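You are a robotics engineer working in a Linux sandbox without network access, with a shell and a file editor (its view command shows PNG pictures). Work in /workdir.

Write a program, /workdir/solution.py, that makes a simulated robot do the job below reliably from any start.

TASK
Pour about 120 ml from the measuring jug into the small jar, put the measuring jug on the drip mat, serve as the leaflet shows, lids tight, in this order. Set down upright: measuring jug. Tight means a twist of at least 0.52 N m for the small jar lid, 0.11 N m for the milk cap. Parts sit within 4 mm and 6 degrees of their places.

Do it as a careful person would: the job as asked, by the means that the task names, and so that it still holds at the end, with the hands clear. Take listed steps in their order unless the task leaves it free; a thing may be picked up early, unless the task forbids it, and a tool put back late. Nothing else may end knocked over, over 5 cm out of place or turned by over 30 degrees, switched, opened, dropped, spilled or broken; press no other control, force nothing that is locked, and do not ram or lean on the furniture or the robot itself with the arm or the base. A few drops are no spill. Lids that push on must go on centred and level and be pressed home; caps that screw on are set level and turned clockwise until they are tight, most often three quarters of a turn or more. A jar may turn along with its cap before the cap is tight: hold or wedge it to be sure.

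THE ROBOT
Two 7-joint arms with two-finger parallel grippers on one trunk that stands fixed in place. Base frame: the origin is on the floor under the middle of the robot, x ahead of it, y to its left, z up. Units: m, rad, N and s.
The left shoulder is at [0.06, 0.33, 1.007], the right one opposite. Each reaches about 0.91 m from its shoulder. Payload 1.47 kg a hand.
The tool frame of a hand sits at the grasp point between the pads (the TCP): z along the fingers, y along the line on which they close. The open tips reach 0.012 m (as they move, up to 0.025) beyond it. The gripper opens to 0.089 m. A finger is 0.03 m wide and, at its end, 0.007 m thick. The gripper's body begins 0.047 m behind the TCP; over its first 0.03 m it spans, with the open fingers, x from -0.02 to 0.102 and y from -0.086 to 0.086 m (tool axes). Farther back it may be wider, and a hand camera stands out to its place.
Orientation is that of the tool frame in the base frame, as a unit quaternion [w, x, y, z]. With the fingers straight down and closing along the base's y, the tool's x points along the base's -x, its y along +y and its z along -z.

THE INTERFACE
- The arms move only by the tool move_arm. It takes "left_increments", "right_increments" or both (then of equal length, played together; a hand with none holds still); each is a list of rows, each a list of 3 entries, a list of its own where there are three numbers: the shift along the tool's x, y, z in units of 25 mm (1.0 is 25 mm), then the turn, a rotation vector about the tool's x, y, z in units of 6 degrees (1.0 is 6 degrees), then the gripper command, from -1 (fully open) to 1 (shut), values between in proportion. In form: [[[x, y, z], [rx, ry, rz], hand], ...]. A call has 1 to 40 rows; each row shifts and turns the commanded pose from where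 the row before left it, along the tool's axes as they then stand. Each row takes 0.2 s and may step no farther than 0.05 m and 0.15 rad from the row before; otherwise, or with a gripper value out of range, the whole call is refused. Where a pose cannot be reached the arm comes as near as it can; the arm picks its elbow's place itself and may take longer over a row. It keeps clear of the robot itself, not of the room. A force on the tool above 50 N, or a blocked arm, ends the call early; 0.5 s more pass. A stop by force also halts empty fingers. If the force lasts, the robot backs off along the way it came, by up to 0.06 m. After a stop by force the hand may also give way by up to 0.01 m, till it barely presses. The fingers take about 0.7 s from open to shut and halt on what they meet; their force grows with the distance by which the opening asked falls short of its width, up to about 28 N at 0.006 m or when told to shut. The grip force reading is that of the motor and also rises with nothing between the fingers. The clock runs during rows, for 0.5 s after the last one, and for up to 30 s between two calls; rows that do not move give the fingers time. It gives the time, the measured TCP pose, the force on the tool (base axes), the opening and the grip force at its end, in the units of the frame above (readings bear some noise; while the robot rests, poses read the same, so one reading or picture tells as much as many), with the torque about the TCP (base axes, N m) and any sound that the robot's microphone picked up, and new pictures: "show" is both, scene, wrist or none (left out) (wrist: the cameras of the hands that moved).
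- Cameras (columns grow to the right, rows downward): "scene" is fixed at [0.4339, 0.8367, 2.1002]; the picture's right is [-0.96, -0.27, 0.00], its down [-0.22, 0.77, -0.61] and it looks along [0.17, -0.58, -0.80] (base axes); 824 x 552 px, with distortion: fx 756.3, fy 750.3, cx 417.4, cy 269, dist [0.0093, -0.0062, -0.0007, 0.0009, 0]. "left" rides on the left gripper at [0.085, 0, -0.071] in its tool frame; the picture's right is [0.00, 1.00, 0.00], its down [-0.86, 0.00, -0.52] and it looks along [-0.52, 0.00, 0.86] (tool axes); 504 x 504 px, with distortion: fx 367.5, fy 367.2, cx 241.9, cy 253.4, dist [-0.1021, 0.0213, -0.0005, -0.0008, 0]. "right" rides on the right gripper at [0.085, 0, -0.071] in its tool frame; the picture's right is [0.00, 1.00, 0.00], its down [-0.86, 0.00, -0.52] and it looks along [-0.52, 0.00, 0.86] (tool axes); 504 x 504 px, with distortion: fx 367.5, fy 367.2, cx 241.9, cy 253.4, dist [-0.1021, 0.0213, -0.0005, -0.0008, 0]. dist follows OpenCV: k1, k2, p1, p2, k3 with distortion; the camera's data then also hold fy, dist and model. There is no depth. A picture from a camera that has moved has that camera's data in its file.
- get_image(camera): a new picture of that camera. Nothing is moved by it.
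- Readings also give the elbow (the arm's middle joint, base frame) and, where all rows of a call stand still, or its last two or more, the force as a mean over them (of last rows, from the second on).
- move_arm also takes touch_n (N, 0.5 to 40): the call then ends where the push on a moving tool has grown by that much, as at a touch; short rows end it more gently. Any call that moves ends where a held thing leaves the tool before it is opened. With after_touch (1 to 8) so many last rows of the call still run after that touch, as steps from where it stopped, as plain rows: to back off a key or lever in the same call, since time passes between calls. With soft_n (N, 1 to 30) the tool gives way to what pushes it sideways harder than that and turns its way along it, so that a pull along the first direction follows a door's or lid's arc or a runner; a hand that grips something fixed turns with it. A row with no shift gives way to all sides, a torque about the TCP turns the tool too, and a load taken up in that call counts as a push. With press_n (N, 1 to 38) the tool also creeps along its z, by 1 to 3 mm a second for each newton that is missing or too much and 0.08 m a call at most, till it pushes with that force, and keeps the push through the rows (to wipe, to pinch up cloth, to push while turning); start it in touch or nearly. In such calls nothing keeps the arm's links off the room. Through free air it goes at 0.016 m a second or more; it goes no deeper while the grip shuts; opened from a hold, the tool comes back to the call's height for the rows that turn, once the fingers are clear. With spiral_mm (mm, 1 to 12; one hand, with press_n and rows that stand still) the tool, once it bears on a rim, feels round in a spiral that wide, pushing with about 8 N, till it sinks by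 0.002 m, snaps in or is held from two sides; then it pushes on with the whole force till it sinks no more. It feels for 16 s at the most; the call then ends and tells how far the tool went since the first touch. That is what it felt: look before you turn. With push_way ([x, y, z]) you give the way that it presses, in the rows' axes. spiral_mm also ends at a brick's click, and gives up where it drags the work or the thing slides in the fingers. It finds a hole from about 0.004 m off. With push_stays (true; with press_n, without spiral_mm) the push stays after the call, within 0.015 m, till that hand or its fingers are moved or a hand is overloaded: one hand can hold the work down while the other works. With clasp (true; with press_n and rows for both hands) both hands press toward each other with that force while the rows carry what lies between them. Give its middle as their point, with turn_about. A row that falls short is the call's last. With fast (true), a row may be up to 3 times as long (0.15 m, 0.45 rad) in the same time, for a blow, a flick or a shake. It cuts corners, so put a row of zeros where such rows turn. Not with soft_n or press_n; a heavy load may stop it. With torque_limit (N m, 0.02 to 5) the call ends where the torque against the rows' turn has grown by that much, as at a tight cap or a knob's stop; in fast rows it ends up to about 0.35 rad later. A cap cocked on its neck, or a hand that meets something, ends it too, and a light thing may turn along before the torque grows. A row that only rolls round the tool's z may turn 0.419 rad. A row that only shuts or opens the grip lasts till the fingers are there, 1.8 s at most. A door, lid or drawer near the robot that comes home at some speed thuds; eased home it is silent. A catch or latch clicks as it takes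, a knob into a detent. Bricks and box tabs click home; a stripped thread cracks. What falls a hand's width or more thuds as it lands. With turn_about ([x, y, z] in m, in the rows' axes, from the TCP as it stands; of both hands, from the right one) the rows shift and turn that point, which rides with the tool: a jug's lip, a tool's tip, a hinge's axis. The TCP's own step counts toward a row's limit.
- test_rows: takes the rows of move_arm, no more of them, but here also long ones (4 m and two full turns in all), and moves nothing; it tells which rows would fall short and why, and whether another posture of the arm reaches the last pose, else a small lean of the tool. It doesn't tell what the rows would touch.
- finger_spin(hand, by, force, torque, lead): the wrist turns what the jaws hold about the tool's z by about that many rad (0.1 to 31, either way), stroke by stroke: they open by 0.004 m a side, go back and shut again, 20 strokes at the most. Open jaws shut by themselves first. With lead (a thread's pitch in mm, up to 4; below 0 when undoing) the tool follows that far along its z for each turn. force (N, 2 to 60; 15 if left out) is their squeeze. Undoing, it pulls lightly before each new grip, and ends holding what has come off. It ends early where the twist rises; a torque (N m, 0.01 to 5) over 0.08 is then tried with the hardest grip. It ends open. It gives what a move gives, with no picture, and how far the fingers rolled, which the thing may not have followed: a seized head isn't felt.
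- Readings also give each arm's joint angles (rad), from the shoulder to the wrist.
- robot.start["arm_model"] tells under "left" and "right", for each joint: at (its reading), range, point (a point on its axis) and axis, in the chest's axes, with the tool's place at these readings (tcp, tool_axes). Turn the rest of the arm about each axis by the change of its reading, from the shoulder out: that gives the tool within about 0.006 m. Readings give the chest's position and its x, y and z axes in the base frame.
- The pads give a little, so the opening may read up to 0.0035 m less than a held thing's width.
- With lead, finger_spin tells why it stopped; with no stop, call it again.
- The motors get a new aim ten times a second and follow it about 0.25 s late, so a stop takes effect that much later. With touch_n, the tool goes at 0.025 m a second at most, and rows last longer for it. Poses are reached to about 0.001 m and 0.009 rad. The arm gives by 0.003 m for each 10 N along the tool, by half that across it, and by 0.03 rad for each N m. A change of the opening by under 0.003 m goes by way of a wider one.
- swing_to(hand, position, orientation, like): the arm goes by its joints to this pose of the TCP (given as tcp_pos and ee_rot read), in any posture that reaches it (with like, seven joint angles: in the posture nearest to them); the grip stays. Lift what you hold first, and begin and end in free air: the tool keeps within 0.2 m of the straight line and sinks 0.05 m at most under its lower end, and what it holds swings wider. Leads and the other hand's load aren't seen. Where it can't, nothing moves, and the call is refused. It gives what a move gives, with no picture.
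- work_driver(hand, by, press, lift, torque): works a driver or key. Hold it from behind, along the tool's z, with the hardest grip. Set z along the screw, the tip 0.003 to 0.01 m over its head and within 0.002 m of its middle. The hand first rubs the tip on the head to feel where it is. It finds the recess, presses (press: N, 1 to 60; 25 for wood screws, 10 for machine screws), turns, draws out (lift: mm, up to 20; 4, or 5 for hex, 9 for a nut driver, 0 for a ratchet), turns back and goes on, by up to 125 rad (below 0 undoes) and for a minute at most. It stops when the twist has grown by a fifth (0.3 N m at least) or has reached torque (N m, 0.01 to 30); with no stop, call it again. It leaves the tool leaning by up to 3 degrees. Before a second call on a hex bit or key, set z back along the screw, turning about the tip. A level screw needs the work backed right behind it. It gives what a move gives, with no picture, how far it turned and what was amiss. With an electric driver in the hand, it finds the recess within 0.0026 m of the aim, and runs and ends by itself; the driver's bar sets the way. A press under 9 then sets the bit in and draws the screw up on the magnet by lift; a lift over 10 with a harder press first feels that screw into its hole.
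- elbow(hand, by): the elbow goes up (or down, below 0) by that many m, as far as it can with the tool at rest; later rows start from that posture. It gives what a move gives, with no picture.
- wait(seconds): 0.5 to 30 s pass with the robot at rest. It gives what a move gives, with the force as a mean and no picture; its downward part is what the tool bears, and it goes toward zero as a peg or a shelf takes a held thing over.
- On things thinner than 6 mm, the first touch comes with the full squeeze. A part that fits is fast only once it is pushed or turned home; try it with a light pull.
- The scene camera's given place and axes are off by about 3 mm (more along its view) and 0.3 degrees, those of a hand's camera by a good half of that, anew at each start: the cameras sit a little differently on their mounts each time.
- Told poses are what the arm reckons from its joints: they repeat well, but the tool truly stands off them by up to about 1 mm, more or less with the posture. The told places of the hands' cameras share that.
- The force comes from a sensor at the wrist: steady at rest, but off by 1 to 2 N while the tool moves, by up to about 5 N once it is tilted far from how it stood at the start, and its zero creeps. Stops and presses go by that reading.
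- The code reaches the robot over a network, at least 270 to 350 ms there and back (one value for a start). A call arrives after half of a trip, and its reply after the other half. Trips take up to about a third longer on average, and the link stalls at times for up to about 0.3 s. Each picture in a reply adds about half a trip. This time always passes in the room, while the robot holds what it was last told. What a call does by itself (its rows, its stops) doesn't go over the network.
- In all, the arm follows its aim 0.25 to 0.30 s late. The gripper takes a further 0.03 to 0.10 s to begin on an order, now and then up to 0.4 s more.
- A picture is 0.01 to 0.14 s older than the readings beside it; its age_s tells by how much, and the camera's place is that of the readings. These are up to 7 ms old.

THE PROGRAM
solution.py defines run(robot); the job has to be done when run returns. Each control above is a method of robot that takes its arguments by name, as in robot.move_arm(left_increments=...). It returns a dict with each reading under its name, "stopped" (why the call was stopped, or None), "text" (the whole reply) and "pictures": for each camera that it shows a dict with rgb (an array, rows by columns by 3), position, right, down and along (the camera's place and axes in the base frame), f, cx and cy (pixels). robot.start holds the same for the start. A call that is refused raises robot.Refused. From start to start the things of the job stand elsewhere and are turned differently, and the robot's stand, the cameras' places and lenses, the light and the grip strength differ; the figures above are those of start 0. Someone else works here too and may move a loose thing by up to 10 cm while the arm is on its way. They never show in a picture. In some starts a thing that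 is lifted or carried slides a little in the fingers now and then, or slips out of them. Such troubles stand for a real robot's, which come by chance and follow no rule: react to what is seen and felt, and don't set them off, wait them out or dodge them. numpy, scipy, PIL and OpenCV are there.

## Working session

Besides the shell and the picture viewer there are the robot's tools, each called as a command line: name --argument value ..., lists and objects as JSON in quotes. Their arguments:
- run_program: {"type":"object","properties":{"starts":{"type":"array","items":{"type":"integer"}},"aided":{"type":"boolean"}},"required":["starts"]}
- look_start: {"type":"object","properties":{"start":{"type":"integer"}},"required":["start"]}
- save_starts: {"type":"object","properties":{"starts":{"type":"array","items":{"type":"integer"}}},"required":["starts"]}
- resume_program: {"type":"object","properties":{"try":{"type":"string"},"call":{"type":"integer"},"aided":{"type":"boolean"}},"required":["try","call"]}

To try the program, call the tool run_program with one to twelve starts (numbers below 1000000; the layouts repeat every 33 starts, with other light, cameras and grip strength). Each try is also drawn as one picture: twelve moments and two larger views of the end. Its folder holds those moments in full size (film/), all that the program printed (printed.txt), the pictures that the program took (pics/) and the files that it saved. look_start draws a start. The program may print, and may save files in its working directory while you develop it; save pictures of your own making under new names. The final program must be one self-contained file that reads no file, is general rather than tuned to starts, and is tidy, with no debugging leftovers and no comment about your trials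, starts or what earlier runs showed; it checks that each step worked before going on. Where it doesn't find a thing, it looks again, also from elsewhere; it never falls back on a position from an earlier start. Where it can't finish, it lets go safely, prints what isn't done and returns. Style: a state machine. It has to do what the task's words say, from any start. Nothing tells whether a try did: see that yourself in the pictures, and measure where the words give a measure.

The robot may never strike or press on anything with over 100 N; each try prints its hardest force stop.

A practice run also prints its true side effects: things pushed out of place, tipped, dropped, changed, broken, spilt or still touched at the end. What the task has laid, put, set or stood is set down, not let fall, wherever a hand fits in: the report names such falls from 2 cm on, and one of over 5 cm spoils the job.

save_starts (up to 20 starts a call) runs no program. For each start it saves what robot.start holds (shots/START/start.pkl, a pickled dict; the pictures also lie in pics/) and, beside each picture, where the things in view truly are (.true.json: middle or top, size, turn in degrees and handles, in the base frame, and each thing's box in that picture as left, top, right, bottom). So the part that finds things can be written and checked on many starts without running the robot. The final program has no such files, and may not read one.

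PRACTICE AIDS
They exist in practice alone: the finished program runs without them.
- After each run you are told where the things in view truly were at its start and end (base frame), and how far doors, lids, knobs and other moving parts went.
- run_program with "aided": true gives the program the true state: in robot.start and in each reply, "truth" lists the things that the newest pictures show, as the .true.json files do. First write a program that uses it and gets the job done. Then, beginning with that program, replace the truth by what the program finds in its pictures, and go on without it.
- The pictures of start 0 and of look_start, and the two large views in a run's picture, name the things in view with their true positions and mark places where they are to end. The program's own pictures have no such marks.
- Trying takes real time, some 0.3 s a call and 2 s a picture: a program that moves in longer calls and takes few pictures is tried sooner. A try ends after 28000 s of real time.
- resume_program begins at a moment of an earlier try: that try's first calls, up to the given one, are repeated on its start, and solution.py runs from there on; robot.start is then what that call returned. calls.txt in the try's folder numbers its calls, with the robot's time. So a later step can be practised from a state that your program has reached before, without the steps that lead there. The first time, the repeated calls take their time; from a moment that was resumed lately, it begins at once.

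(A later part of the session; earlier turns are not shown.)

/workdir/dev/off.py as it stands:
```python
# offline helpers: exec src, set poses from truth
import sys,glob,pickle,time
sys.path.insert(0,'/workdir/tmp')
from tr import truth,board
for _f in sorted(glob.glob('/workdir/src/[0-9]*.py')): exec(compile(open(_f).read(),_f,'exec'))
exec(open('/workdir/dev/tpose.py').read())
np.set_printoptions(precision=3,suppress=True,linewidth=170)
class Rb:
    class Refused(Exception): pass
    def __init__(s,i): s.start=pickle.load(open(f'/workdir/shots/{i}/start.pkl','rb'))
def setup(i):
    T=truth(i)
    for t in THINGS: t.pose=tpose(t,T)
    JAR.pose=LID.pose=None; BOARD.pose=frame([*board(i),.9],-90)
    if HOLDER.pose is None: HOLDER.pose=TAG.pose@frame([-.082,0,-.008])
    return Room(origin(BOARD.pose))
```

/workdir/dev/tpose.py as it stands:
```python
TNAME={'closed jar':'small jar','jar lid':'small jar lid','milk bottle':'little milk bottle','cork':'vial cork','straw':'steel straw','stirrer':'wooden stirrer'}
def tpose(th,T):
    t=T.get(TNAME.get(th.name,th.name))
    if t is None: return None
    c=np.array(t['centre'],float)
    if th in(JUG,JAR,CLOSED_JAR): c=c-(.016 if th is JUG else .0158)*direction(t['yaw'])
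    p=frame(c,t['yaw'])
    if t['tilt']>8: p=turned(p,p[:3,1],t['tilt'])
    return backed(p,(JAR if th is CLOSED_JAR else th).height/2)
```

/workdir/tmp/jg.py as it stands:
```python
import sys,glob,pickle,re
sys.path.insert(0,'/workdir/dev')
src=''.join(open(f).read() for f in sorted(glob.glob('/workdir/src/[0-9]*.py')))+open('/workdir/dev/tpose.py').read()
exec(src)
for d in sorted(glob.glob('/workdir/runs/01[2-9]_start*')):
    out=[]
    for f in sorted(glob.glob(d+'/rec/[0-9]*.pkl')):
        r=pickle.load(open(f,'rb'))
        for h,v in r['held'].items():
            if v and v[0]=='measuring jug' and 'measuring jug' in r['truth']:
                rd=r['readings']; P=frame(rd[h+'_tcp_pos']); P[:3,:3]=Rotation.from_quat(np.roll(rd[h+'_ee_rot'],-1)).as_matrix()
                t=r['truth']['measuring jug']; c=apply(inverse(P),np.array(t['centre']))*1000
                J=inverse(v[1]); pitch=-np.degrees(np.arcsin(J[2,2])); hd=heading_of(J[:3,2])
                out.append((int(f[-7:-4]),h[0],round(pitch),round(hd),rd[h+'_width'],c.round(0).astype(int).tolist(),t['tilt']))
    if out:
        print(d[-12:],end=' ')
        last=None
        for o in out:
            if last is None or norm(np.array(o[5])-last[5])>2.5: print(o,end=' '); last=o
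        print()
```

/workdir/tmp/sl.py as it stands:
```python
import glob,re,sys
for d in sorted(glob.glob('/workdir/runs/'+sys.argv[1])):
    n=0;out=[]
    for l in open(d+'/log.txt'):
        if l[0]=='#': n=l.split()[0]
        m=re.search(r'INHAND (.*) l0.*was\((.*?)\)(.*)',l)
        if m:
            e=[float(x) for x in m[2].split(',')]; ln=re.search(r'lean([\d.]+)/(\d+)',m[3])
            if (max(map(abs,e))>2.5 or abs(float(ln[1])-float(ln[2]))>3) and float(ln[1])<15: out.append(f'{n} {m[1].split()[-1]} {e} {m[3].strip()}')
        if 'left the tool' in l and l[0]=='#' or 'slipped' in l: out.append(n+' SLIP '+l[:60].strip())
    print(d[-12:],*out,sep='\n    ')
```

```bash
cd /workdir && cat src/42_eyes.py
```

```text
# How far a part that does not stand may lean, the commonest case first.
LEANS = {BOTTLE: (90, 65, 45, 25), VIAL: (90, 65, 45, 25), CORK: (90, 65, 40), CAP: (25, 50, 90, 155), LID: (12, 28),
         STRAW: (90,), STIRRER: (90,), TAG: (90,)}


def camera_pose(data):
    pose = frame(data["position"])
    pose[:3, :3] = np.transpose([data["right"], data["down"], data["along"]])
    return pose


def floor_under(points, thing):
    """The height of what a thing would rest on at each point."""
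    heights = np.full(points.shape[:-1], COUNTER)
    for flat, top in (MAT, MAT_FLOOR), (HOLDER, 0.008), (BOARD, BOARD.height):
        if thing not in FLAT and flat.pose is not None:
            heights[distance_to(flat.blocks()[:1], points * (1, 1, 0) + (COUNTER + 0.003) * Z) < 0] = COUNTER + top
    return heights


def stances(thing, foot, rarity):
    """Poses in which a thing can rest on a surface: standing (rarity 0), also fallen (1), also propped up (2)."""
    if thing in FLAT:
        return [frame(foot, turn - 90) for turn in spaced(45 if thing is MAT or rarity else 18, 0.35 / thing.extent)]
    poses = [] if thing in SOCKETS else [frame(foot)]
    if thing in ((), (CORK,), (CORK, LID, CAP))[rarity]:
        poses.append(turned(frame(foot + thing.height * Z), X, 180))
    for lean in LEANS.get(thing, ())[:(0, 1, None)[rarity]]:
        sine, cosine = np.sin(np.radians(lean)), abs(np.cos(np.radians(lean)))
        middle = frame(Z * (thing.radius * sine + thing.height / 2 * cosine))
        poses += [frame(foot, yaw) @ turned(middle, X, lean) @ frame(-Z * thing.height / 2)
                  for yaw in np.arange(0, 360, min(0.5 / thing.extent, 20))]
    return poses


def berths(thing):
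    """The poses that a thing has when it sits in its socket or in its place."""
    base, place = PLACES.get(thing, (None, None))
    poses = [HOLDER.pose @ SOCKETS[thing]] if thing in SOCKETS else []
    if base and base.pose is not None:
        poses += [shifted(base.pose @ place, rise * Z) for rise in {0.0, 0.8 * PROUD.get(thing, 0.0)}]
    return poses


class Eyes:
    """Takes pictures and finds things in them."""

    def __init__(self, robot, arms):
        self.robot, self.arms = robot, arms
        self.mounts = {arm: inverse(arm.pose) @ camera_pose(robot.start["pictures"][arm.name]) for arm in arms}
        self.mount_errors = {arm: [] for arm in arms}
        self.counter_tones = {arm: [] for arm in arms + [None]}
        self.room = None

    def shoot(self, arm=None):
        """A new picture by a hand's camera, or by the scene camera."""
        name = arm.name if arm else "scene"
        if arm:
            arm.settle()
        return self.develop(self.robot.get_image(camera=name)["pictures"][name], arm)

    def develop(self, data, arm=None):
        picture = Picture(data, arm.pose @ self.mounts[arm] if arm else camera_pose(data), arm)
        if arm:
            self.correct_mount(arm, picture)
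        outlines = [other.outline(hand=hand_balls([other.width])) for other in self.arms if other is not arm]
        picture.cover_balls(*(np.concatenate(part) for part in zip(*outlines)))
        if arm:
            picture.cover_fingers(arm.pose, arm.width)
        self.balance(picture, self.counter_tones[arm])
        return picture

    def correct_mount(self, arm, picture):
        """Where the open fingers appear tells how the camera sits on its mount."""
        errors = self.mount_errors[arm]
        if arm.width > OPEN - 0.0007 and len(errors) < 5:
            finder = Finder(FINGERS, [picture])
            guesses = [shifted(arm.pose, picture.axes[2] * depth) for depth in spaced(0.004, 0.002)]
            guess = finder.scan(guesses, patch_of(0.006, 0.0007, *picture.axes[:2]))[0]
            match = finder.refine(guess, Freedom((3, 3, 3), (0.01, 0.01, 0.01)), arm.pose)
            if match.lines > 0.3:
                errors.append(origin(inverse(arm.pose) @ match.pose))
        if errors:
            picture.eye -= arm.pose[:3, :3] @ np.median(errors, 0)

    def correct_aims(self, pictures, things):
        """Turns the cameras on their mounts until all pictures agree on where some things are."""
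        for reach in 8, 6, 4, 3, 2:
            normal = block_diag(np.eye(6) / np.radians(0.1) ** 2, *[RESTING.stiffness] * len(things))
            pull = np.zeros(len(normal))
            for number, thing in enumerate(things, 1):
                for outline in self.finder(thing, pictures).outlines(thing.pose):
                    misses, clarity = outline.misses(reach)
                    tool, first = outline.picture.tool, 3 * self.arms.index(outline.picture.arm)
                    rates = np.zeros((len(misses), len(normal)))
                    rates[:, first:first + 3] = -outline.rates(origin(tool))[:, 3:] @ tool[:3, :3]
                    rates[:, 6 * number:6 * number + 6] = outline.rates(thing.middle) * (1, 1, 0, 0, 0, 1)
                    weighted = rates.T * clarity * outline.lengths / (30 + 30 * (2 * misses / reach) ** 2)
                    normal, pull = normal + weighted @ rates, pull + weighted @ misses
            turns, *steps = np.linalg.solve(normal, pull).reshape(-1, 2, 3)
            for thing, (shift, turn) in zip(things, steps):
                thing.move_to(shifted(turned(thing.pose, Z, np.degrees(turn[2]), thing.middle), shift))
            for arm, turn in zip(self.arms, turns):
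                change = turned(frame(), turn, np.degrees(norm(turn)))
                self.mounts[arm] = change @ self.mounts[arm]
                for picture in (picture for picture in pictures if picture.arm is arm):
                    motion = picture.tool @ change @ inverse(picture.tool)
                    picture.axes, picture.eye = picture.axes @ motion[:3, :3].T, apply(motion, picture.eye)

    def balance(self, picture, known):
        """Colours are judged against that of the bare counter."""
        room = self.room or Room(WORKSPACE)
        points = room.grid(0.02, 0.02).reshape(-1, 3)
        points = points[picture.shows(points) & (distance_to(room.clutter(), points) > 0.02)]
        if len(points) > 100 or not known:
            known.append(np.median(sample(picture.tones, picture.project(points)), 0))
        picture.counter_tone = np.median(known, 0)

    def finder(self, thing, pictures, look=None):
        poses = {other: other.pose for other in THINGS if other.pose is not None}
        poses.update({arm.held: arm.pose @ arm.hold for arm in self.arms if arm.held})
        return Finder(look or LOOKS[thing], pictures,
                      [(SCREENS[other], pose) for other, pose in poses.items() if other is not thing])

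    def blobs(self, thing, pictures, near=None):
        """Points of the counter where the pictures show a thing's main colour, the clearest first."""
        room, step = self.room or Room(WORKSPACE), 0.004
        height, size_x, size_y, colour = LOOKS[thing].core
        points = room.grid(step, 0.0)
        points[..., 2] = floor_under(points, thing) + height * MM
        distances = 0 if near is None else norm((points - near)[..., :2])
        background = np.zeros(points.shape) + BARE
        for flat in (BOARD, HOLDER) if thing not in FLAT else ():
            background[distance_to(flat.blocks(), points * (1, 1, 0) + COUNTER * Z) < 0.025] = LOOKS[flat].core[3]
        votes, count = np.zeros(points.shape[:2]), 0.5
        for picture in pictures:
            shown = picture.shows(points) & (distances < STRAY + thing.extent + 0.02)
            votes[shown] += distinctness(picture.colours(points[shown]), colour, background[shown])
            count = count + shown
        size = np.array([size_y, size_x]) * MM / step
        inner, outer = (cv2.blur(votes / count, np.ceil(span).astype(int).tolist()) for span in (size, size + 6))
        score = (inner - 0.8 * outer) * (distances < STRAY)
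        if self.room:
            score *= 0.25 + distance_to(room.fixed, points) / 0.16
            score[:5] = score[distance_to(room.clutter(thing, *FLAT), points) < 0] = 0
        found, least = [], max(0.15 * score.max(), 0.02)
        while len(found) < 8 and score.max() > least:
            found.append(points.reshape(-1, 3)[np.argmax(score)])
            score[norm(points - found[-1]) < 0.035] = 0
        return found

    def leads(self, thing, pictures, near):
        """Where to look for a thing and in how rare a stance: by its colour first, then where colour does not tell."""
        blobs = self.blobs(thing, pictures, near) if LOOKS[thing].core else []
        if near is not None:
            around = sorted(near + patch_of(STRAY, 0.04), key=lambda point: norm(point - near))
            return [(2, point) for point in blobs[:3]] + [(0, point) for point in around if thing not in FLAT]
        if thing in FLAT:
            return [(0, point) for point in blobs[:3]] + [(1, point) for point in blobs[:1]]
        along_holder = [apply(HOLDER.pose, (x, y, 0.03)) for x in spaced(0.21, 0.035) for y in (-0.02, 0.02)]
        return [(0, point) for point in blobs] + [(1, point) for point in blobs[:4]] + [
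            (0, point) for point in along_holder]

    def find(self, thing, pictures, near=None):
        """Searches the counter, or more thoroughly the part of it round a point; returns the best match or None."""
        matches = [self.settle_on(thing, pictures, pose) for pose in berths(thing)]
        shifts = patch_of(0.04, 0.004) if thing.extent > 0.075 else patch_of(0.012 + thing.extent / 2.5, 0.003)
        for rarity, point in self.leads(thing, pictures, near):
            if matches and max(match.quality for match in matches) > CERTAIN:
                break
            views = sorted((picture for picture in pictures if picture.shows(point + patch_of(0.02, 0.02)).any()),
                           key=lambda picture: norm(picture.eye - point) / picture.focal[0])
            finder = self.finder(thing, pictures if thing in FLAT else views[:3])
            for floor in np.unique(floor_under(point + patch_of(0.012, 0.012), thing)):
                poses = stances(thing, np.append(point[:2], floor), rarity)
                for pose in finder.scan(poses[:1], shifts) + finder.scan(poses[1:], shifts)[:4]:
                    propped = 4 < round(lean_of(pose)) % 90
                    match = finder.refine(pose, LEANING if propped else RESTING)
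                    if not propped or 10 < lean_of(match.pose) % 90 < 82:
                        matches.append(self.finder(thing, pictures).match(match.pose))
        best = max((match for match in matches if match.quality > LIKELY and self.has_room(thing, match.pose)),
                   key=lambda match: match.evidence, default=None)
        if best and thing in HANDLES:
            self.turn_to_handle(thing, best, pictures, 180, 0)
        if best and thing in TWISTS:
            self.turn_to_mouth(thing, best, pictures)
        return best

    def has_room(self, thing, pose):
        """Whether a thing could have a pose without being inside another one."""
        if thing in FLAT or lean_of(pose) < 4:
            return True
        middle = apply(pose, Z * thing.height / 2)
        return middle[2] > COUNTER and distance_to(self.room.clutter(thing), middle) > 0

    def settle_on(self, thing, pictures, pose):
        """The best match of a thing's body close to a pose; garnish may lean in its place on the board."""
        finder = self.finder(thing, pictures)
        if thing in SOCKETS and norm(origin(pose) - origin(BOARD.pose @ PLACES[thing][1])) < 0.005:
            pivot = apply(pose, 0.01 * Z)
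            leans = [turned(frame(pivot - 0.01 * Z, yaw_of(pose)), way, norm(way), pivot) for way in patch_of(4.5, 0.75)]
            guess = finder.scan(leans, patch_of(0.001, 0.001))[0]
            return finder.refine(guess, Freedom((1, 1, 0.3), (1, 1, 1), pivot=pivot))
        match = finder.refine(pose)
        guess = finder.scan([pose], patch_of(0.012, 0.0015))[0]
        if norm(origin(guess) - origin(match.pose)) > 0.0015:
            match = max(match, finder.refine(guess), key=lambda option: option.quality)
        return match

    def track(self, thing, pictures, pose):
        """The best match of a thing that is believed to have a pose."""
        match = self.settle_on(thing, pictures, pose)
        if thing in HANDLES:
            match.pose = frame(origin(match.pose), yaw_of(pose))
            self.turn_to_handle(thing, match, pictures, 15, HANDLE_SEEN)
        if thing in TWISTS and not thing.base:
            self.turn_to_mouth(thing, match, pictures)
        ray, shift = unit(origin(pose) + thing.height / 2 * Z - pictures[0].eye), origin(match.pose) - origin(pose)
        if thing in FLAT and match.length < 200 and norm(shift) < 0.01:
            match.pose = pose
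        elif len(pictures) == 1 and norm(shift) < 0.01:
            # One view from low down tells little about the distance.
            away = direction(heading_of(ray))
            match.pose = shifted(match.pose, min(2 * ray[2] ** 2 - 1, 0) * (shift @ away) * away)
        return match

    def turn_to_handle(self, thing, match, pictures, reach, trust):
        """Turns a match so that its handle is where the pictures show it; trust favours the present way."""
        handle, vessel = HANDLES[thing]
        finder = self.finder(thing, [view for view in pictures if view.shows(origin(match.pose) + 0.06 * Z)], handle)
        yaws = spaced(reach, 1.0 + reach / 360)
        scores = trust * np.exp(-(yaws / 10) ** 2)
        for i, yaw in enumerate(yaws):
            for outline in finder.outlines(match.pose @ frame(yaw=yaw)):
                points = outline.points[:, None]
                rays = points + unit(points - outline.picture.eye) * spaced(0.12, 0.005)[:, None]
                clear = ~vessel.contains(apply(inverse(match.pose), rays), 0.0).any(1)
                merit = outline.sharpness() - 0.1 if thing is JUG else outline.glassiness() - 0.03
                scores[i] += merit[clear] @ outline.lengths[clear]
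        best = yaws[np.argmax(scores)]
        match.pose = match.pose @ frame(yaw=best)
        match.handle_seen = scores.max() > HANDLE_SEEN + 1.3 * scores[abs(wrap(yaws - best)) > 15].max(initial=0)

    @staticmethod
    def turn_to_mouth(lid, match, pictures):
        """Turns a match of a lid or cap over if the wrong side is hollow; that side is darker within its rim."""
        radius, vote = LOOKS[lid].profile[0, 0], 0.0
        for picture in pictures:
            sight = picture.eye - origin(match.pose)
            facing = unit(sight) @ match.pose[:3, 2]
            rings = apply(match.pose, np.multiply.outer((radius - 0.0017, radius - 0.0048), direction(ALL_ROUND))
                          + (facing > 0) * lid.height * Z)
            rings = rings[:, picture.shows(rings).all(0)]
            if abs(facing) > 0.3 and norm(sight) < 0.3 and rings.shape[1] > 12:
                rim, within = np.log(np.ptp(sample(picture.rgb, picture.project(rings)) ** 2, axis=2) + 100).mean(1) / 2
                vote += facing * (rim - within - 0.17) - 0.03 * abs(facing)
        if vote > 0:
            match.pose = turned(match.pose, match.pose[:3, 0], 180, apply(match.pose, lid.height / 2 * Z))

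    def in_hand(self, arm, pictures):
        """The pose of the held thing in the tool frame; it may have slid down or swung between the pads."""
        finder, tool = self.finder(arm.held, pictures), arm.pose
        expected = tool @ arm.hold
        pads, level = apply(expected, arm.grasp.point), frame(yaw=heading_of(tool[:3, 1]) - 90)[:3, :3]
        match, *slid = (finder.refine(shifted(expected, -drop * Z), Freedom((1, 0.4, 1), (0.3, 0.5, 0.7), level, pads))
                        for drop in (0, 0.003, 0.006, 0.009))
        match = max([match] + slid, key=lambda option: option.lines + 0.06 * (option is match))
        # From the hand itself a swing shows clearly only on a thing as large as the jug.
        plausible = 0.6 if len(pictures) > 1 else 0.47 if arm.held is JUG else LIKELY
        for reach, swings, swivel in (0.012, spaced(18, 2), 0), (0.02, spaced(39, 3), 21 * (arm.held is JUG)):
            if match.lines > plausible and (arm.held is not JUG or swivel):
                break
            guesses = [turned(turned(expected, expected[:3, 2], turn, pads), tool[:3, 1], swing, pads)
                       for swing, turn in itertools.product(swings, spaced(swivel, 3))]
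            guess = finder.scan(guesses, patch_of(reach, reach / 8, tool[:3, 0], tool[:3, 2]))[0]
            swung = finder.refine(guess, Freedom((5, 0.7, 5), (2, 5, 2), level, pads))
            if swung.lines > max(match.lines + 0.07, LIKELY):
                match = swung
        return inverse(tool) @ match.pose

    @staticmethod
    def surfaces(picture):
        """For each of FILLINGS, how clearly a picture from the side shows the surface of a dark drink in the jar."""
        sides = 0.031 * direction(heading_of(JAR.middle - picture.eye) + np.add.outer((0, 180), spaced(55, 2.5)))
        points = origin(JAR.pose) + sides + (JAR_FLOOR + FILLINGS[:, None, None, None] / JAR_ML_PER_M) * Z
        above, below = (picture.colours(points + rise * Z)[..., 2] for rise in (0.0015, -0.0015))
        shown = picture.shows(points + 0.002 * Z) & picture.shows(points - 0.002 * Z)
        steps = np.maximum(np.percentile((above - below) * shown, 45, axis=2), 0).sum(1)
        return np.convolve(steps, np.ones(9) / 9, "same")
```

```bash
cd /workdir && ls -d */014_* 2>/dev/null | head -3; cat dev/lg.sh; d=$(ls -d */014_start133); grep -n '!!\|STATE\|REFUSED\|OTHER' $d/log.txt | cut -c1-170 | sed -n 1,50p; python tmp/jg.py 2>&1 | tail -40 | cut -c1-200
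```

```text
runs/014_start133
runs/014_start135
runs/014_start137
#!/bin/bash
# lg.sh run from to [grep -v pattern]: compact log between call numbers
awk -v a=$2 -v b=$3 '/^#/{n=substr($1,2)+0} n>=a&&n<=b' /workdir/runs/$1/log.txt | grep -v -E "settle n0|${4:-zzzz}" | sed -E 's/the force on the tool changed by as much.*/TOUCH/; s/little milk |small |measuring |serving |milk |syrup //g; s/^PIC ([0-9]+) (.).*/   P\1\2/; s/travel\/travel.*n0/go/; s/  +/  /g; s/\b0\././g; s/\[ +/[/g; s/ +\]/]/g' | cut -c1-190 | awk '/^  /{printf " |%s",$0;next}{printf "\n%s",$0}' | sed 's/  */ /g'; echo
160:!! pour: the small jar is in doubt: it is not seen in its place
181:!! pour: the right arm found no way to watch the jar
186:!! pour: the right arm found no way to watch the jar
219:!! pour: the right arm found no way to watch the jar
750:!! The order is served.
/012_start10 (21, 'r', 35, 180, 0.01, [14, -1, 65], 0) 
s/012_start2 (19, 'l', 25, 60, 0.0776, [-2, 13, 21], 2) (22, 'r', 50, -180, 0.01, [14, 0, 69], 4) (36, 'r', 45, -180, 0.01, [11, 0, 72], 1) 
/012_start22 (30, 'l', 40, 165, 0.01, [16, -7, 67], 9) 
s/012_start4 (34, 'l', 40, 120, 0.0112, [6, -45, 44], 1) (66, 'l', 39, 120, 0.0112, [7, -43, 46], 1) 
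013_start114 (21, 'r', 25, 105, 0.0112, [-10, -50, 31], 1) (38, 'r', 25, 105, 0.0112, [-8, -48, 31], 0) 
/013_start33 (19, 'l', 40, -135, 0.0107, [15, 36, 51], 2) (22, 'l', 40, -136, 0.0107, [14, 35, 54], 59) 
/013_start50 (21, 'l', 40, 120, 0.0111, [7, -45, 41], 2) 
/013_start68 (21, 'l', 25, 60, 0.0784, [-1, 13, 22], 0) (24, 'r', 50, -180, 0.0101, [18, 0, 68], 0) 
/013_start71 (23, 'l', 40, -165, 0.0102, [23, 14, 60], 1) (28, 'l', 38, -165, 0.0099, [22, 11, 61], 40) 
/013_start72 (25, 'l', 40, 105, 0.0116, [-2, -50, 34], 1) 
/013_start85 (25, 'l', 25, -105, 0.0112, [-9, 50, 31], 1) (56, 'l', 23, -108, 0.0112, [-9, 48, 35], 2) 
/013_start88 (21, 'l', 50, 180, 0.0101, [17, -1, 68], 0) 
014_start133 (23, 'l', 40, 135, 0.0112, [12, -37, 49], 1) (29, 'l', 41, 135, 0.0109, [13, -33, 52], 3) (44, 'l', 36, 141, 0.0109, [16, -30, 55], 80) 
014_start135 (26, 'l', 25, -60, 0.0784, [-3, -14, 22], 0) (29, 'l', 35, -180, 0.01, [15, 1, 64], 0) 
014_start137 (37, 'l', 40, -165, 0.0099, [19, 8, 64], 6) 
014_start138 (25, 'l', 40, 105, 0.0112, [-3, -50, 35], 2) 
014_start141 (19, 'l', 35, 180, 0.0099, [13, -1, 64], 1) 
014_start146 (23, 'l', 25, -105, 0.0112, [-9, 49, 33], 3) 
014_start151 (25, 'l', 25, -105, 0.0116, [-8, 49, 31], 1) 
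014_start152 (21, 'l', 25, 0, 0.0795, [-1, -1, 32], 0) (26, 'l', 40, 135, 0.0109, [14, -37, 51], 1) 
014_start154 (21, 'l', 50, 180, 0.01, [-49, -1, 78], 30) (22, 'l', 14, 177, 0.0096, [-76, 0, 50], 26) 
014_start159 (23, 'l', 25, -165, 0.0099, [6, 9, 66], 2) 
014_start160 (21, 'r', 25, 0, 0.0792, [2, -1, 30], 0) (24, 'l', 50, -180, 0.0101, [17, 1, 69], 1) 
014_start162 (23, 'l', 25, 30, 0.0787, [1, 9, 28], 0) (26, 'r', 40, 164, 0.0104, [22, -15, 58], 1) 
```

```bash
cd /workdir && sed -n 150,235p runs/014_start133/log.txt | cut -c1-150 | grep -v "settle"; echo ------; grep -n "PIC 19" runs/014_start154/log.txt; awk '/PIC 19/{f=1} f{print; n++} n>28{exit}' runs/014_start154/log.txt | cut -c1-190
```

```text
#123 251.2 l travel/glide/move n7 [0.1793,-0.1529,1.0687] [-0.3,0.2,-1.9] [-0.03,0.09,0.0] 0.0112 24.0 y-45.8  
PIC 23 left pour/look_in_hand 
   INHAND measuring jug l0.46 n1295 moved[ 0.5 -1.6  1.8] [0.8 0.6 1.3] err(3.0,-0.2,-0.6) yaw0.3 lean1.0/1 was(1.3,-1.0,0.1) yaw-1.0 lean0.2/1
#126 256.7 r travel/glide/move n3 [0.1995,-0.6198,1.2652] [-0.3,-0.5,-0.5] [0.09,-0.06,-0.01] 0.0403 0.1 y-49.9  
#127 258.2 r go/travel/travel n0 [0.2664,-0.4897,1.2442] [0.4,-1.0,-1.2] [0.18,0.03,0.0] 0.0403 0.0 y-49.1  
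#128 260.3 r go/travel/travel n0 [0.4002,-0.2435,1.0278] [0.3,0.9,-1.6] [0.05,0.08,0.05] 0.0403 0.1 y-59.9  
#129 261.8 r pour/grip n1 [0.4001,-0.244,1.0287] [-0.2,0.4,-1.7] [0.11,0.04,0.0] 0.0884 0.0 y-60.1  
PIC 24 right pour 
   TRACK small jar l0.22 c0.49 n1365 moved[  2.7 -12.1  -0.3] err(16.5,51.7,-0.2) yaw-2.7 lean0.0/0
!! pour: the small jar is in doubt: it is not seen in its place
#131 264.9 l travel/glide/move n7 [0.179,-0.1533,1.2034] [-0.1,0.1,-1.8] [-0.01,0.12,0.0] 0.0112 23.8 y-45.8  
#132 267.1 l <genexpr>/travel/travel n0 [0.3809,0.4856,1.1954] [0.1,0.1,-1.5] [-0.15,0.0,0.03] 0.0112 23.5 y59.8  
#133 268.5 l travel/glide/move n3 [0.3826,0.4415,1.1784] [0.0,0.4,-1.5] [-0.19,-0.01,-0.01] 0.0112 23.8 y58.9  
#134 269.9 l <genexpr>/travel/travel n0 [0.382,0.4425,1.1782] [0.1,0.2,-1.5] [-0.16,0.01,0.02] 0.0112 23.7 y59.0  
#135 271.4 r travel/glide/move n3 [0.3998,-0.2859,1.0455] [-0.3,0.4,-1.5] [0.08,0.02,0.0] 0.0884 0.0 y-60.1  
#136 275.7 r go/travel/travel n0 [0.2474,-0.1614,1.1868] [0.0,-0.2,-0.6] [0.04,-0.01,0.0] 0.0884 0.1 y-179.9  
PIC 25 right recover/locate/look_at 
   FIND small jar 1p q0.58 h0 [ 0.337 -0.225  0.9  ] err(-1.0,0.1,-0.0) yaw0.4 lean0.1/0 cpu1.7
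#139 284.9 r go/travel/travel n0 [0.2977,-0.2925,1.0843] [-0.3,-0.6,-0.3] [0.1,-0.06,0.0] 0.0884 0.1 y-120.2  
PIC 26 right locate/close_up/look_at 
   FIND small jar 2p q0.56 h1 [ 0.338 -0.224  0.9  ] err(-0.6,0.5,0.0) yaw0.5 lean0.1/0 cpu3.3
#142 293.6 r leave_the_way/travel/travel n0 [0.1995,-0.6207,1.2199] [0.0,-0.7,-0.5] [0.1,-0.02,0.0] 0.0884 0.1 y-50.1  
#143 295.6 l travel/glide/move n5 [0.3098,0.4169,1.2254] [0.1,0.2,-1.4] [-0.18,0.0,0.0] 0.0112 24.1 y58.9  
#144 298.3 l go/travel/travel n0 [0.1398,-0.114,1.1297] [-0.1,0.1,-1.5] [0.05,0.12,0.0] 0.0112 23.7 y-62.2  
#145 300.3 l travel/glide/move n5 [0.1732,-0.1722,1.07] [-0.1,0.1,-1.7] [0.02,0.12,0.0] 0.0112 23.7 y-62.0  
PIC 27 left pour/look_in_hand 
   INHAND measuring jug l0.60 n1307 moved[-0.4  1.7 -2.2] [-0.2 -0.6 -0.5] err(1.6,0.5,0.2) yaw1.3 lean0.5/1 was(3.4,-0.0,-1.0) yaw1.9 lean0.3/1
!! pour: the right arm found no way to watch the jar
#148 311.9 l go/travel/travel n0 [0.1741,-0.1734,1.068] [-0.4,0.2,-1.6] [0.03,0.09,0.03] 0.0112 23.5 y-61.9  
PIC 28 left pour/look_in_hand 
   INHAND measuring jug l0.64 n1312 moved[-0.1  1.  -0. ] [ 0.3 -0.3 -0.2] err(1.4,0.6,0.2) yaw0.8 lean0.4/1 was(1.9,0.9,0.2) yaw0.9 lean0.1/1
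!! pour: the right arm found no way to watch the jar
#151 324.9 l travel/glide/move n9 [0.1753,-0.1737,1.2475] [-0.2,0.3,-1.4] [0.04,0.11,-0.01] 0.0112 23.8 y-61.9  
#152 327.3 l <genexpr>/travel/travel n0 [0.3603,0.4456,1.1781] [-0.5,0.2,-1.3] [-0.19,0.01,-0.07] 0.0109 22.9 y43.3  
#153 330.0 r go/travel/travel n0 [0.5426,-0.0803,1.2125] [-0.1,-0.6,-0.7] [0.13,-0.09,0.02] 0.0884 0.0 y45.4  
#154 332.4 r travel/glide/move n7 [0.6171,-0.0058,1.1276] [0.2,-1.1,-0.7] [0.17,-0.04,0.09] 0.0884 0.1 y45.3  
PIC 29 right recover/overview/look_at 
#157 336.0 r travel/glide/move n3 [0.6171,-0.0077,1.1727] [0.2,-0.6,-0.6] [0.12,-0.05,0.05] 0.0884 0.0 y45.2  
#158 338.4 r go/travel/travel n0 [0.3111,0.1067,1.1355] [0.3,0.0,-0.3] [0.03,0.04,-0.01] 0.0884 0.1 y165.1  
PIC 30 right recover/overview/look_at 
#161 342.9 r go/travel/travel n0 [0.3959,-0.0882,1.136] [0.3,-0.5,-0.3] [0.07,0.02,-0.01] 0.0884 0.0 y105.0  
PIC 31 right recover/overview/look_at 
   TRACK serving board l0.85 c0.74 n2016 moved[-0.1  0.2  0.1] err?
   TRACK garnish holder l0.88 c0.77 n941 moved[-0.1 -0.1 -0.1] err(-1.0,0.1,-0.7) yaw-0.3 lean0.2/0
   TRACK drip mat l0.80 c0.77 n902 moved[0.2 0.1 0.2] err(-1.4,0.6,0.6) yaw0.1 lean0.1/0
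   TRACK small jar l0.65 c0.49 n921 moved[-0.  -0.5 -0. ] err(-0.6,0.1,-0.0) yaw-0.1 lean0.0/0
   TRACK jar lid l0.00 c0.00 n0 moved[0. 0. 0.] err(0.7,1.1,-0.4) lean0.1/0
   TRACK straw l0.67 c0.80 n351 moved[-0.1 -0.3 -0. ] err(-0.9,-0.1,-0.0) lean0.1/0
   TRACK stirrer l0.77 c0.80 n270 moved[-0.9 -0.1  0. ] err(-1.3,0.2,0.1) lean0.2/0
   TRACK order tag l0.67 c0.47 n191 moved[-0.1  0.2 -0. ] err(-1.0,0.0,-0.3) yaw-0.6 lean0.2/0
   TRACK pump collar l0.71 c0.92 n525 moved[-0.7 -0.2 -0. ] err(-1.4,0.0,0.0) lean0.0/0
   TRACK syrup vial l0.00 c0.00 n0 moved[0. 0. 0.] err(-0.5,0.3,-0.5) lean90.0/90
   TRACK milk cap l0.00 c0.00 n0 moved[0. 0. 0.] err(-1.1,-0.1,-0.1) lean0.0/0
   TRACK milk bottle l0.00 c0.00 n0 moved[0. 0. 0.] err(-0.7,0.1,0.0) lean0.0/0
   TRACK cork l0.54 c0.43 n40 moved[ 0.7  0.1 -0. ] err(-0.2,0.4,0.6) lean0.0/0
#164 348.0 r leave_the_way/travel/travel n0 [0.199,-0.6195,1.2207] [1.1,-0.6,-0.1] [0.11,0.15,0.0] 0.0884 0.1 y-50.3  
#165 351.2 l go/travel/travel n0 [0.1754,-0.1719,1.2482] [-0.3,0.2,-1.5] [0.04,0.1,0.0] 0.0109 23.5 y-62.1  
#166 354.8 l travel/glide/move n10 [0.1737,-0.1755,1.0662] [0.1,0.0,-1.6] [0.06,0.13,-0.01] 0.0109 23.8 y-62.1  
PIC 32 left pour/look_in_hand 
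   INHAND measuring jug l0.47 n1318 moved[-4.4  2.9  2.3] [-2.7 -4.  -1.6] err(2.9,0.7,-3.3) yaw3.5 lean4.9/3 was(2.6,5.0,1.8) yaw5.0 lean0.1/3
!! pour: the right arm found no way to watch the jar
#169 367.0 l travel/glide/move n3 [0.1662,-0.1425,1.0957] [-0.4,0.0,-1.7] [0.06,0.09,0.03] 0.0109 24.1 y-62.1  
#170 369.0 l go/travel/travel n0 [0.1696,-0.059,1.1199] [-0.4,0.2,-1.6] [0.05,0.09,0.02] 0.0109 23.7 y-77.0  
#171 370.9 l travel/glide/move n5 [0.1916,-0.1287,1.0658] [-0.3,0.2,-1.5] [0.08,0.08,0.02] 0.0109 24.0 y-77.1  
PIC 33 left pour/look_in_hand 
   INHAND measuring jug l0.48 n1332 moved[ 0.   1.2 -0.3] [ 0.3 -0.3  0. ] err(2.8,0.3,-1.2) yaw3.9 lean0.4/2 was(3.5,0.3,-1.3) yaw3.9 lean0.1/2
#174 375.2 r go/travel/travel n0 [0.3627,-0.3146,1.0283] [-0.1,-0.1,-1.0] [0.12,-0.01,-0.02] 0.0884 0.0 y-74.6  
PIC 34 right pour 
   TRACK small jar l0.53 c0.49 n1296 moved[-0.7  0.6 -0.4] err(-1.2,1.2,-0.4) yaw-0.1 lean0.0/0
   LEVEL 70.5 0.04 tilt55.0 before0.0
#177 380.5 l pour/move n12 [0.2195,-0.1437,1.0958] [-0.1,0.2,-1.5] [0.02,0.0,0.02] 0.0109 23.8 y-57.0  
PIC 35 left pour/look_in_hand 
   INHAND measuring jug l0.56 n1350 moved[ 1.6  2.4 -2.1] [ 0.2  0.2 -3.2] err(-2.7,2.5,-9.7) yaw0.8 lean41.5/40 was(-1.9,3.3,-13.1) yaw5.0 lean41.6/4
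#180 386.5 l pour/move n9 [0.2382,-0.1586,1.1042] [0.0,0.3,-1.8] [-0.01,0.0,0.0] 0.0109 23.8 y-54.5  
------
127:PIC 19 left lay_lid_aside/set_down/release 
PIC 19 left lay_lid_aside/set_down/release 
   TRACK jar lid l0.83 c0.91 n596 moved[-0.1  0.  -0.5] err(-0.8,-0.5,-0.5) lean0.1/0
#105 221.5 l pick/travel/travel n0 [0.7164,0.1798,1.0501] [0.0,0.7,-0.3] [-0.1,0.0,-0.06] 0.0781 0.0 y-34.6  
#106 222.9 l pick/close_on/grip n1 [0.7162,0.1802,1.05] [-0.3,0.6,-0.2] [-0.1,-0.04,-0.03] 0.034 0.1 y-34.5  
PIC 20 left take_jug/pick/close_on 
   TRACK measuring jug l0.57 c0.49 n1135 moved[-0.1 -0.7 -0.1] err(0.2,-1.7,0.6) yaw0.8 lean0.0/0
#108 224.5 l pick/close_on/move n1 [0.7223,0.1727,1.0367] [-0.5,0.5,-0.2] [-0.07,-0.04,-0.01] 0.034 0.1 y-34.1  
#109 227.1 l pick/close_on/reach_in n9 touch_n=7 [0.747,0.1571,1.0043] [-0.5,0.9,-0.2] [-0.12,-0.07,-0.05] 0.034 0.1 y-34.2  
#110 228.5 l close_on/squeeze/grip n1 [0.747,0.1569,1.0042] [-0.1,-0.1,0.3] [-0.08,0.01,-0.08] 0.01 28.2 y-34.6  
#111 230.3 l lift/withdraw/move n5 [0.7473,0.1578,1.0483] [-0.1,0.6,-1.5] [-0.08,0.01,-0.06] 0.01 28.4 y-34.5  
#112 232.6 l travel/glide/move n5 [0.7467,0.1579,1.139] [-0.1,0.6,-2.0] [-0.06,0.02,-0.05] 0.01 28.5 y-34.5  
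#113 235.7 l go/travel/travel n0 [0.4208,0.2038,1.2683] [0.0,0.8,-1.9] [-0.07,0.01,0.03] 0.01 28.1 y-105.5  
#114 238.4 l travel/glide/move n9 [0.4194,0.205,1.0893] [-0.3,0.5,-1.5] [-0.02,-0.02,0.04] 0.01 28.0 y-105.3  
#115 239.7 l pour/look_in_hand/settle n0 [0.4193,0.2048,1.0889] [-0.4,0.9,-1.7] [-0.06,-0.02,0.05] 0.01 27.9 y-105.2  
PIC 21 left pour/look_in_hand 
   INHAND measuring jug l0.43 n757 moved[-87.   -3.3 -33.1] [ -1.1 -36.    3.1] err(4.3,5.1,6.4) yaw4.0 lean36.2/30 was(-12.7,-44.4,48.2) yaw0.1 lean0.1/30
!! pour: the measuring jug has swung in the fingers
#117 244.3 l travel/glide/move n3 [0.4189,0.2047,1.1335] [-0.2,0.9,-1.6] [-0.06,-0.02,0.04] 0.01 27.8 y-105.8  
#118 245.7 l go/travel/travel n0 [0.4192,0.1972,1.1017] [-0.2,0.8,-1.7] [0.06,0.01,0.08] 0.01 27.9 y-109.3  
#119 247.0 l pour/look_in_hand/settle n0 [0.4191,0.1971,1.1015] [0.1,0.8,-1.9] [0.02,0.03,0.05] 0.0096 28.0 y-109.3  
PIC 22 left pour/look_in_hand 
   INHAND measuring jug l0.65 n632 moved[-40.9   1.9 -39. ] [ -1.8 -26.4  -3.8] err(0.1,-0.7,-6.2) yaw-0.6 lean26.4/26 was(-3.6,-21.2,30.4) yaw3.0 lean0.1/26
!! pour: the measuring jug has swung in the fingers
#121 251.0 l go/travel/travel n0 [0.4231,0.2127,1.1073] [0.4,0.8,-0.1] [0.0,0.02,0.01] 0.0 22.1 y71.0  
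!! pour: the measuring jug slipped out of the fingers
#122 252.4 l recover/free_hands/grip n1 [0.4231,0.2125,1.1072] [0.6,1.1,0.1] [0.05,0.02,-0.01] 0.02 0.0 y71.0  
#123 254.0 l travel/glide/move n3 [0.422,0.2119,1.1522] [0.0,1.0,-0.3] [0.01,0.05,0.07] 0.02 0.0 y70.8  
#124 256.3 l go/travel/travel n0 [0.3186,0.2758,1.1577] [-0.2,0.9,0.2] [-0.06,0.02,-0.02] 0.02 0.0 y-59.9  
#125 257.9 l locate/look_at/grip n1 [0.3186,0.2759,1.1581] [0.0,1.0,0.1] [-0.06,0.03,-0.05] 0.0888 0.0 y-60.0  
```

```bash
cd /workdir && python tmp/sl.py '01[234]*' 2>&1 | cut -c1-220 | tail -40; cat dev/mock2.sh; wc dev/mock.py
```

```text
    #316 lid [0.4, -0.2, -2.6] lean0.1/0
    #335 jug [-0.2, -7.0, 5.8] yaw-5.8 lean0.1/6
014_start138
    #507 straw [-0.4, -0.1, -4.1] lean0.3/0
014_start141
014_start146
    #101 lid [0.5, 0.4, -3.1] lean0.1/0
    #121 jug [0.2, -2.6, 2.2] yaw-3.0 lean0.2/3
    #517 straw [-1.3, 0.2, -4.8] lean0.2/0
014_start151
    #390 cap [0.6, -0.2, -0.2] lean0.1/180
    #409 cap [0.3, 0.8, -0.0] lean0.1/179
    #412 cap [-0.5, 0.1, 0.3] lean0.3/179
    #456 cap [-0.3, 0.9, 0.1] lean0.1/179
    #464 cap [-0.2, 0.6, -0.3] lean0.1/179
    #574 cap [-0.2, 0.5, -0.3] lean0.2/179
    #582 cap [-0.6, 0.5, -0.1] lean0.4/179
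    #681 cap [-0.4, -0.1, 0.3] lean0.0/179
    #690 cap [-0.4, -0.4, 0.5] lean0.1/179
    #792 cap [0.2, 0.5, -0.2] lean0.2/179
    #800 cap [0.1, 0.1, -0.1] lean0.3/179
014_start152
    #119 jug [-0.2, 5.1, 1.9] yaw-1.0 lean0.0/0
    #123 jug [0.7, -3.9, 5.7] yaw-1.2 lean0.2/16
    #204 SLIP #204 417.0 l lift/withdraw/move n5 [0.3545,-0.1589,1.0531] [
    #226 jar [-0.4, 0.2, 3.4] yaw-3.8 lean0.3/2
014_start154
    #115 jug [-12.7, -44.4, 48.2] yaw0.1 lean0.1/30
    #119 jug [-3.6, -21.2, 30.4] yaw3.0 lean0.1/26
    #121 SLIP !! pour: the measuring jug slipped out of the fingers
014_start159
    #122 jug [-5.3, -0.6, 3.0] yaw-4.2 lean0.2/2
    #141 jug [-1.6, -2.8, -0.2] yaw-1.0 lean0.0/1
014_start160
    #94 lid [0.9, -0.5, -3.5] lean0.2/0
    #117 jug [3.7, -4.4, 0.2] yaw-0.0 lean0.3/0
014_start162
    #110 lid [-0.1, -0.2, -4.5] lean0.1/1
    #129 jug [-1.2, 3.6, 1.1] yaw-1.0 lean0.1/0
    #489 straw [-0.8, 1.3, -3.9] lean0.2/0
#!/bin/bash
cd /workdir; export OMP_NUM_THREADS=1 OPENBLAS_NUM_THREADS=1
(python dev/mock.py "list($1)[::2]" > tmp/a.txt 2>&1 & python dev/mock.py "list($1)[1::2]" > tmp/b.txt 2>&1; wait); cat tmp/a.txt tmp/b.txt | sed 's/Not done: \([a-z ]*\),.*/ND \1/'
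  73  368 5534 dev/mock.py
```

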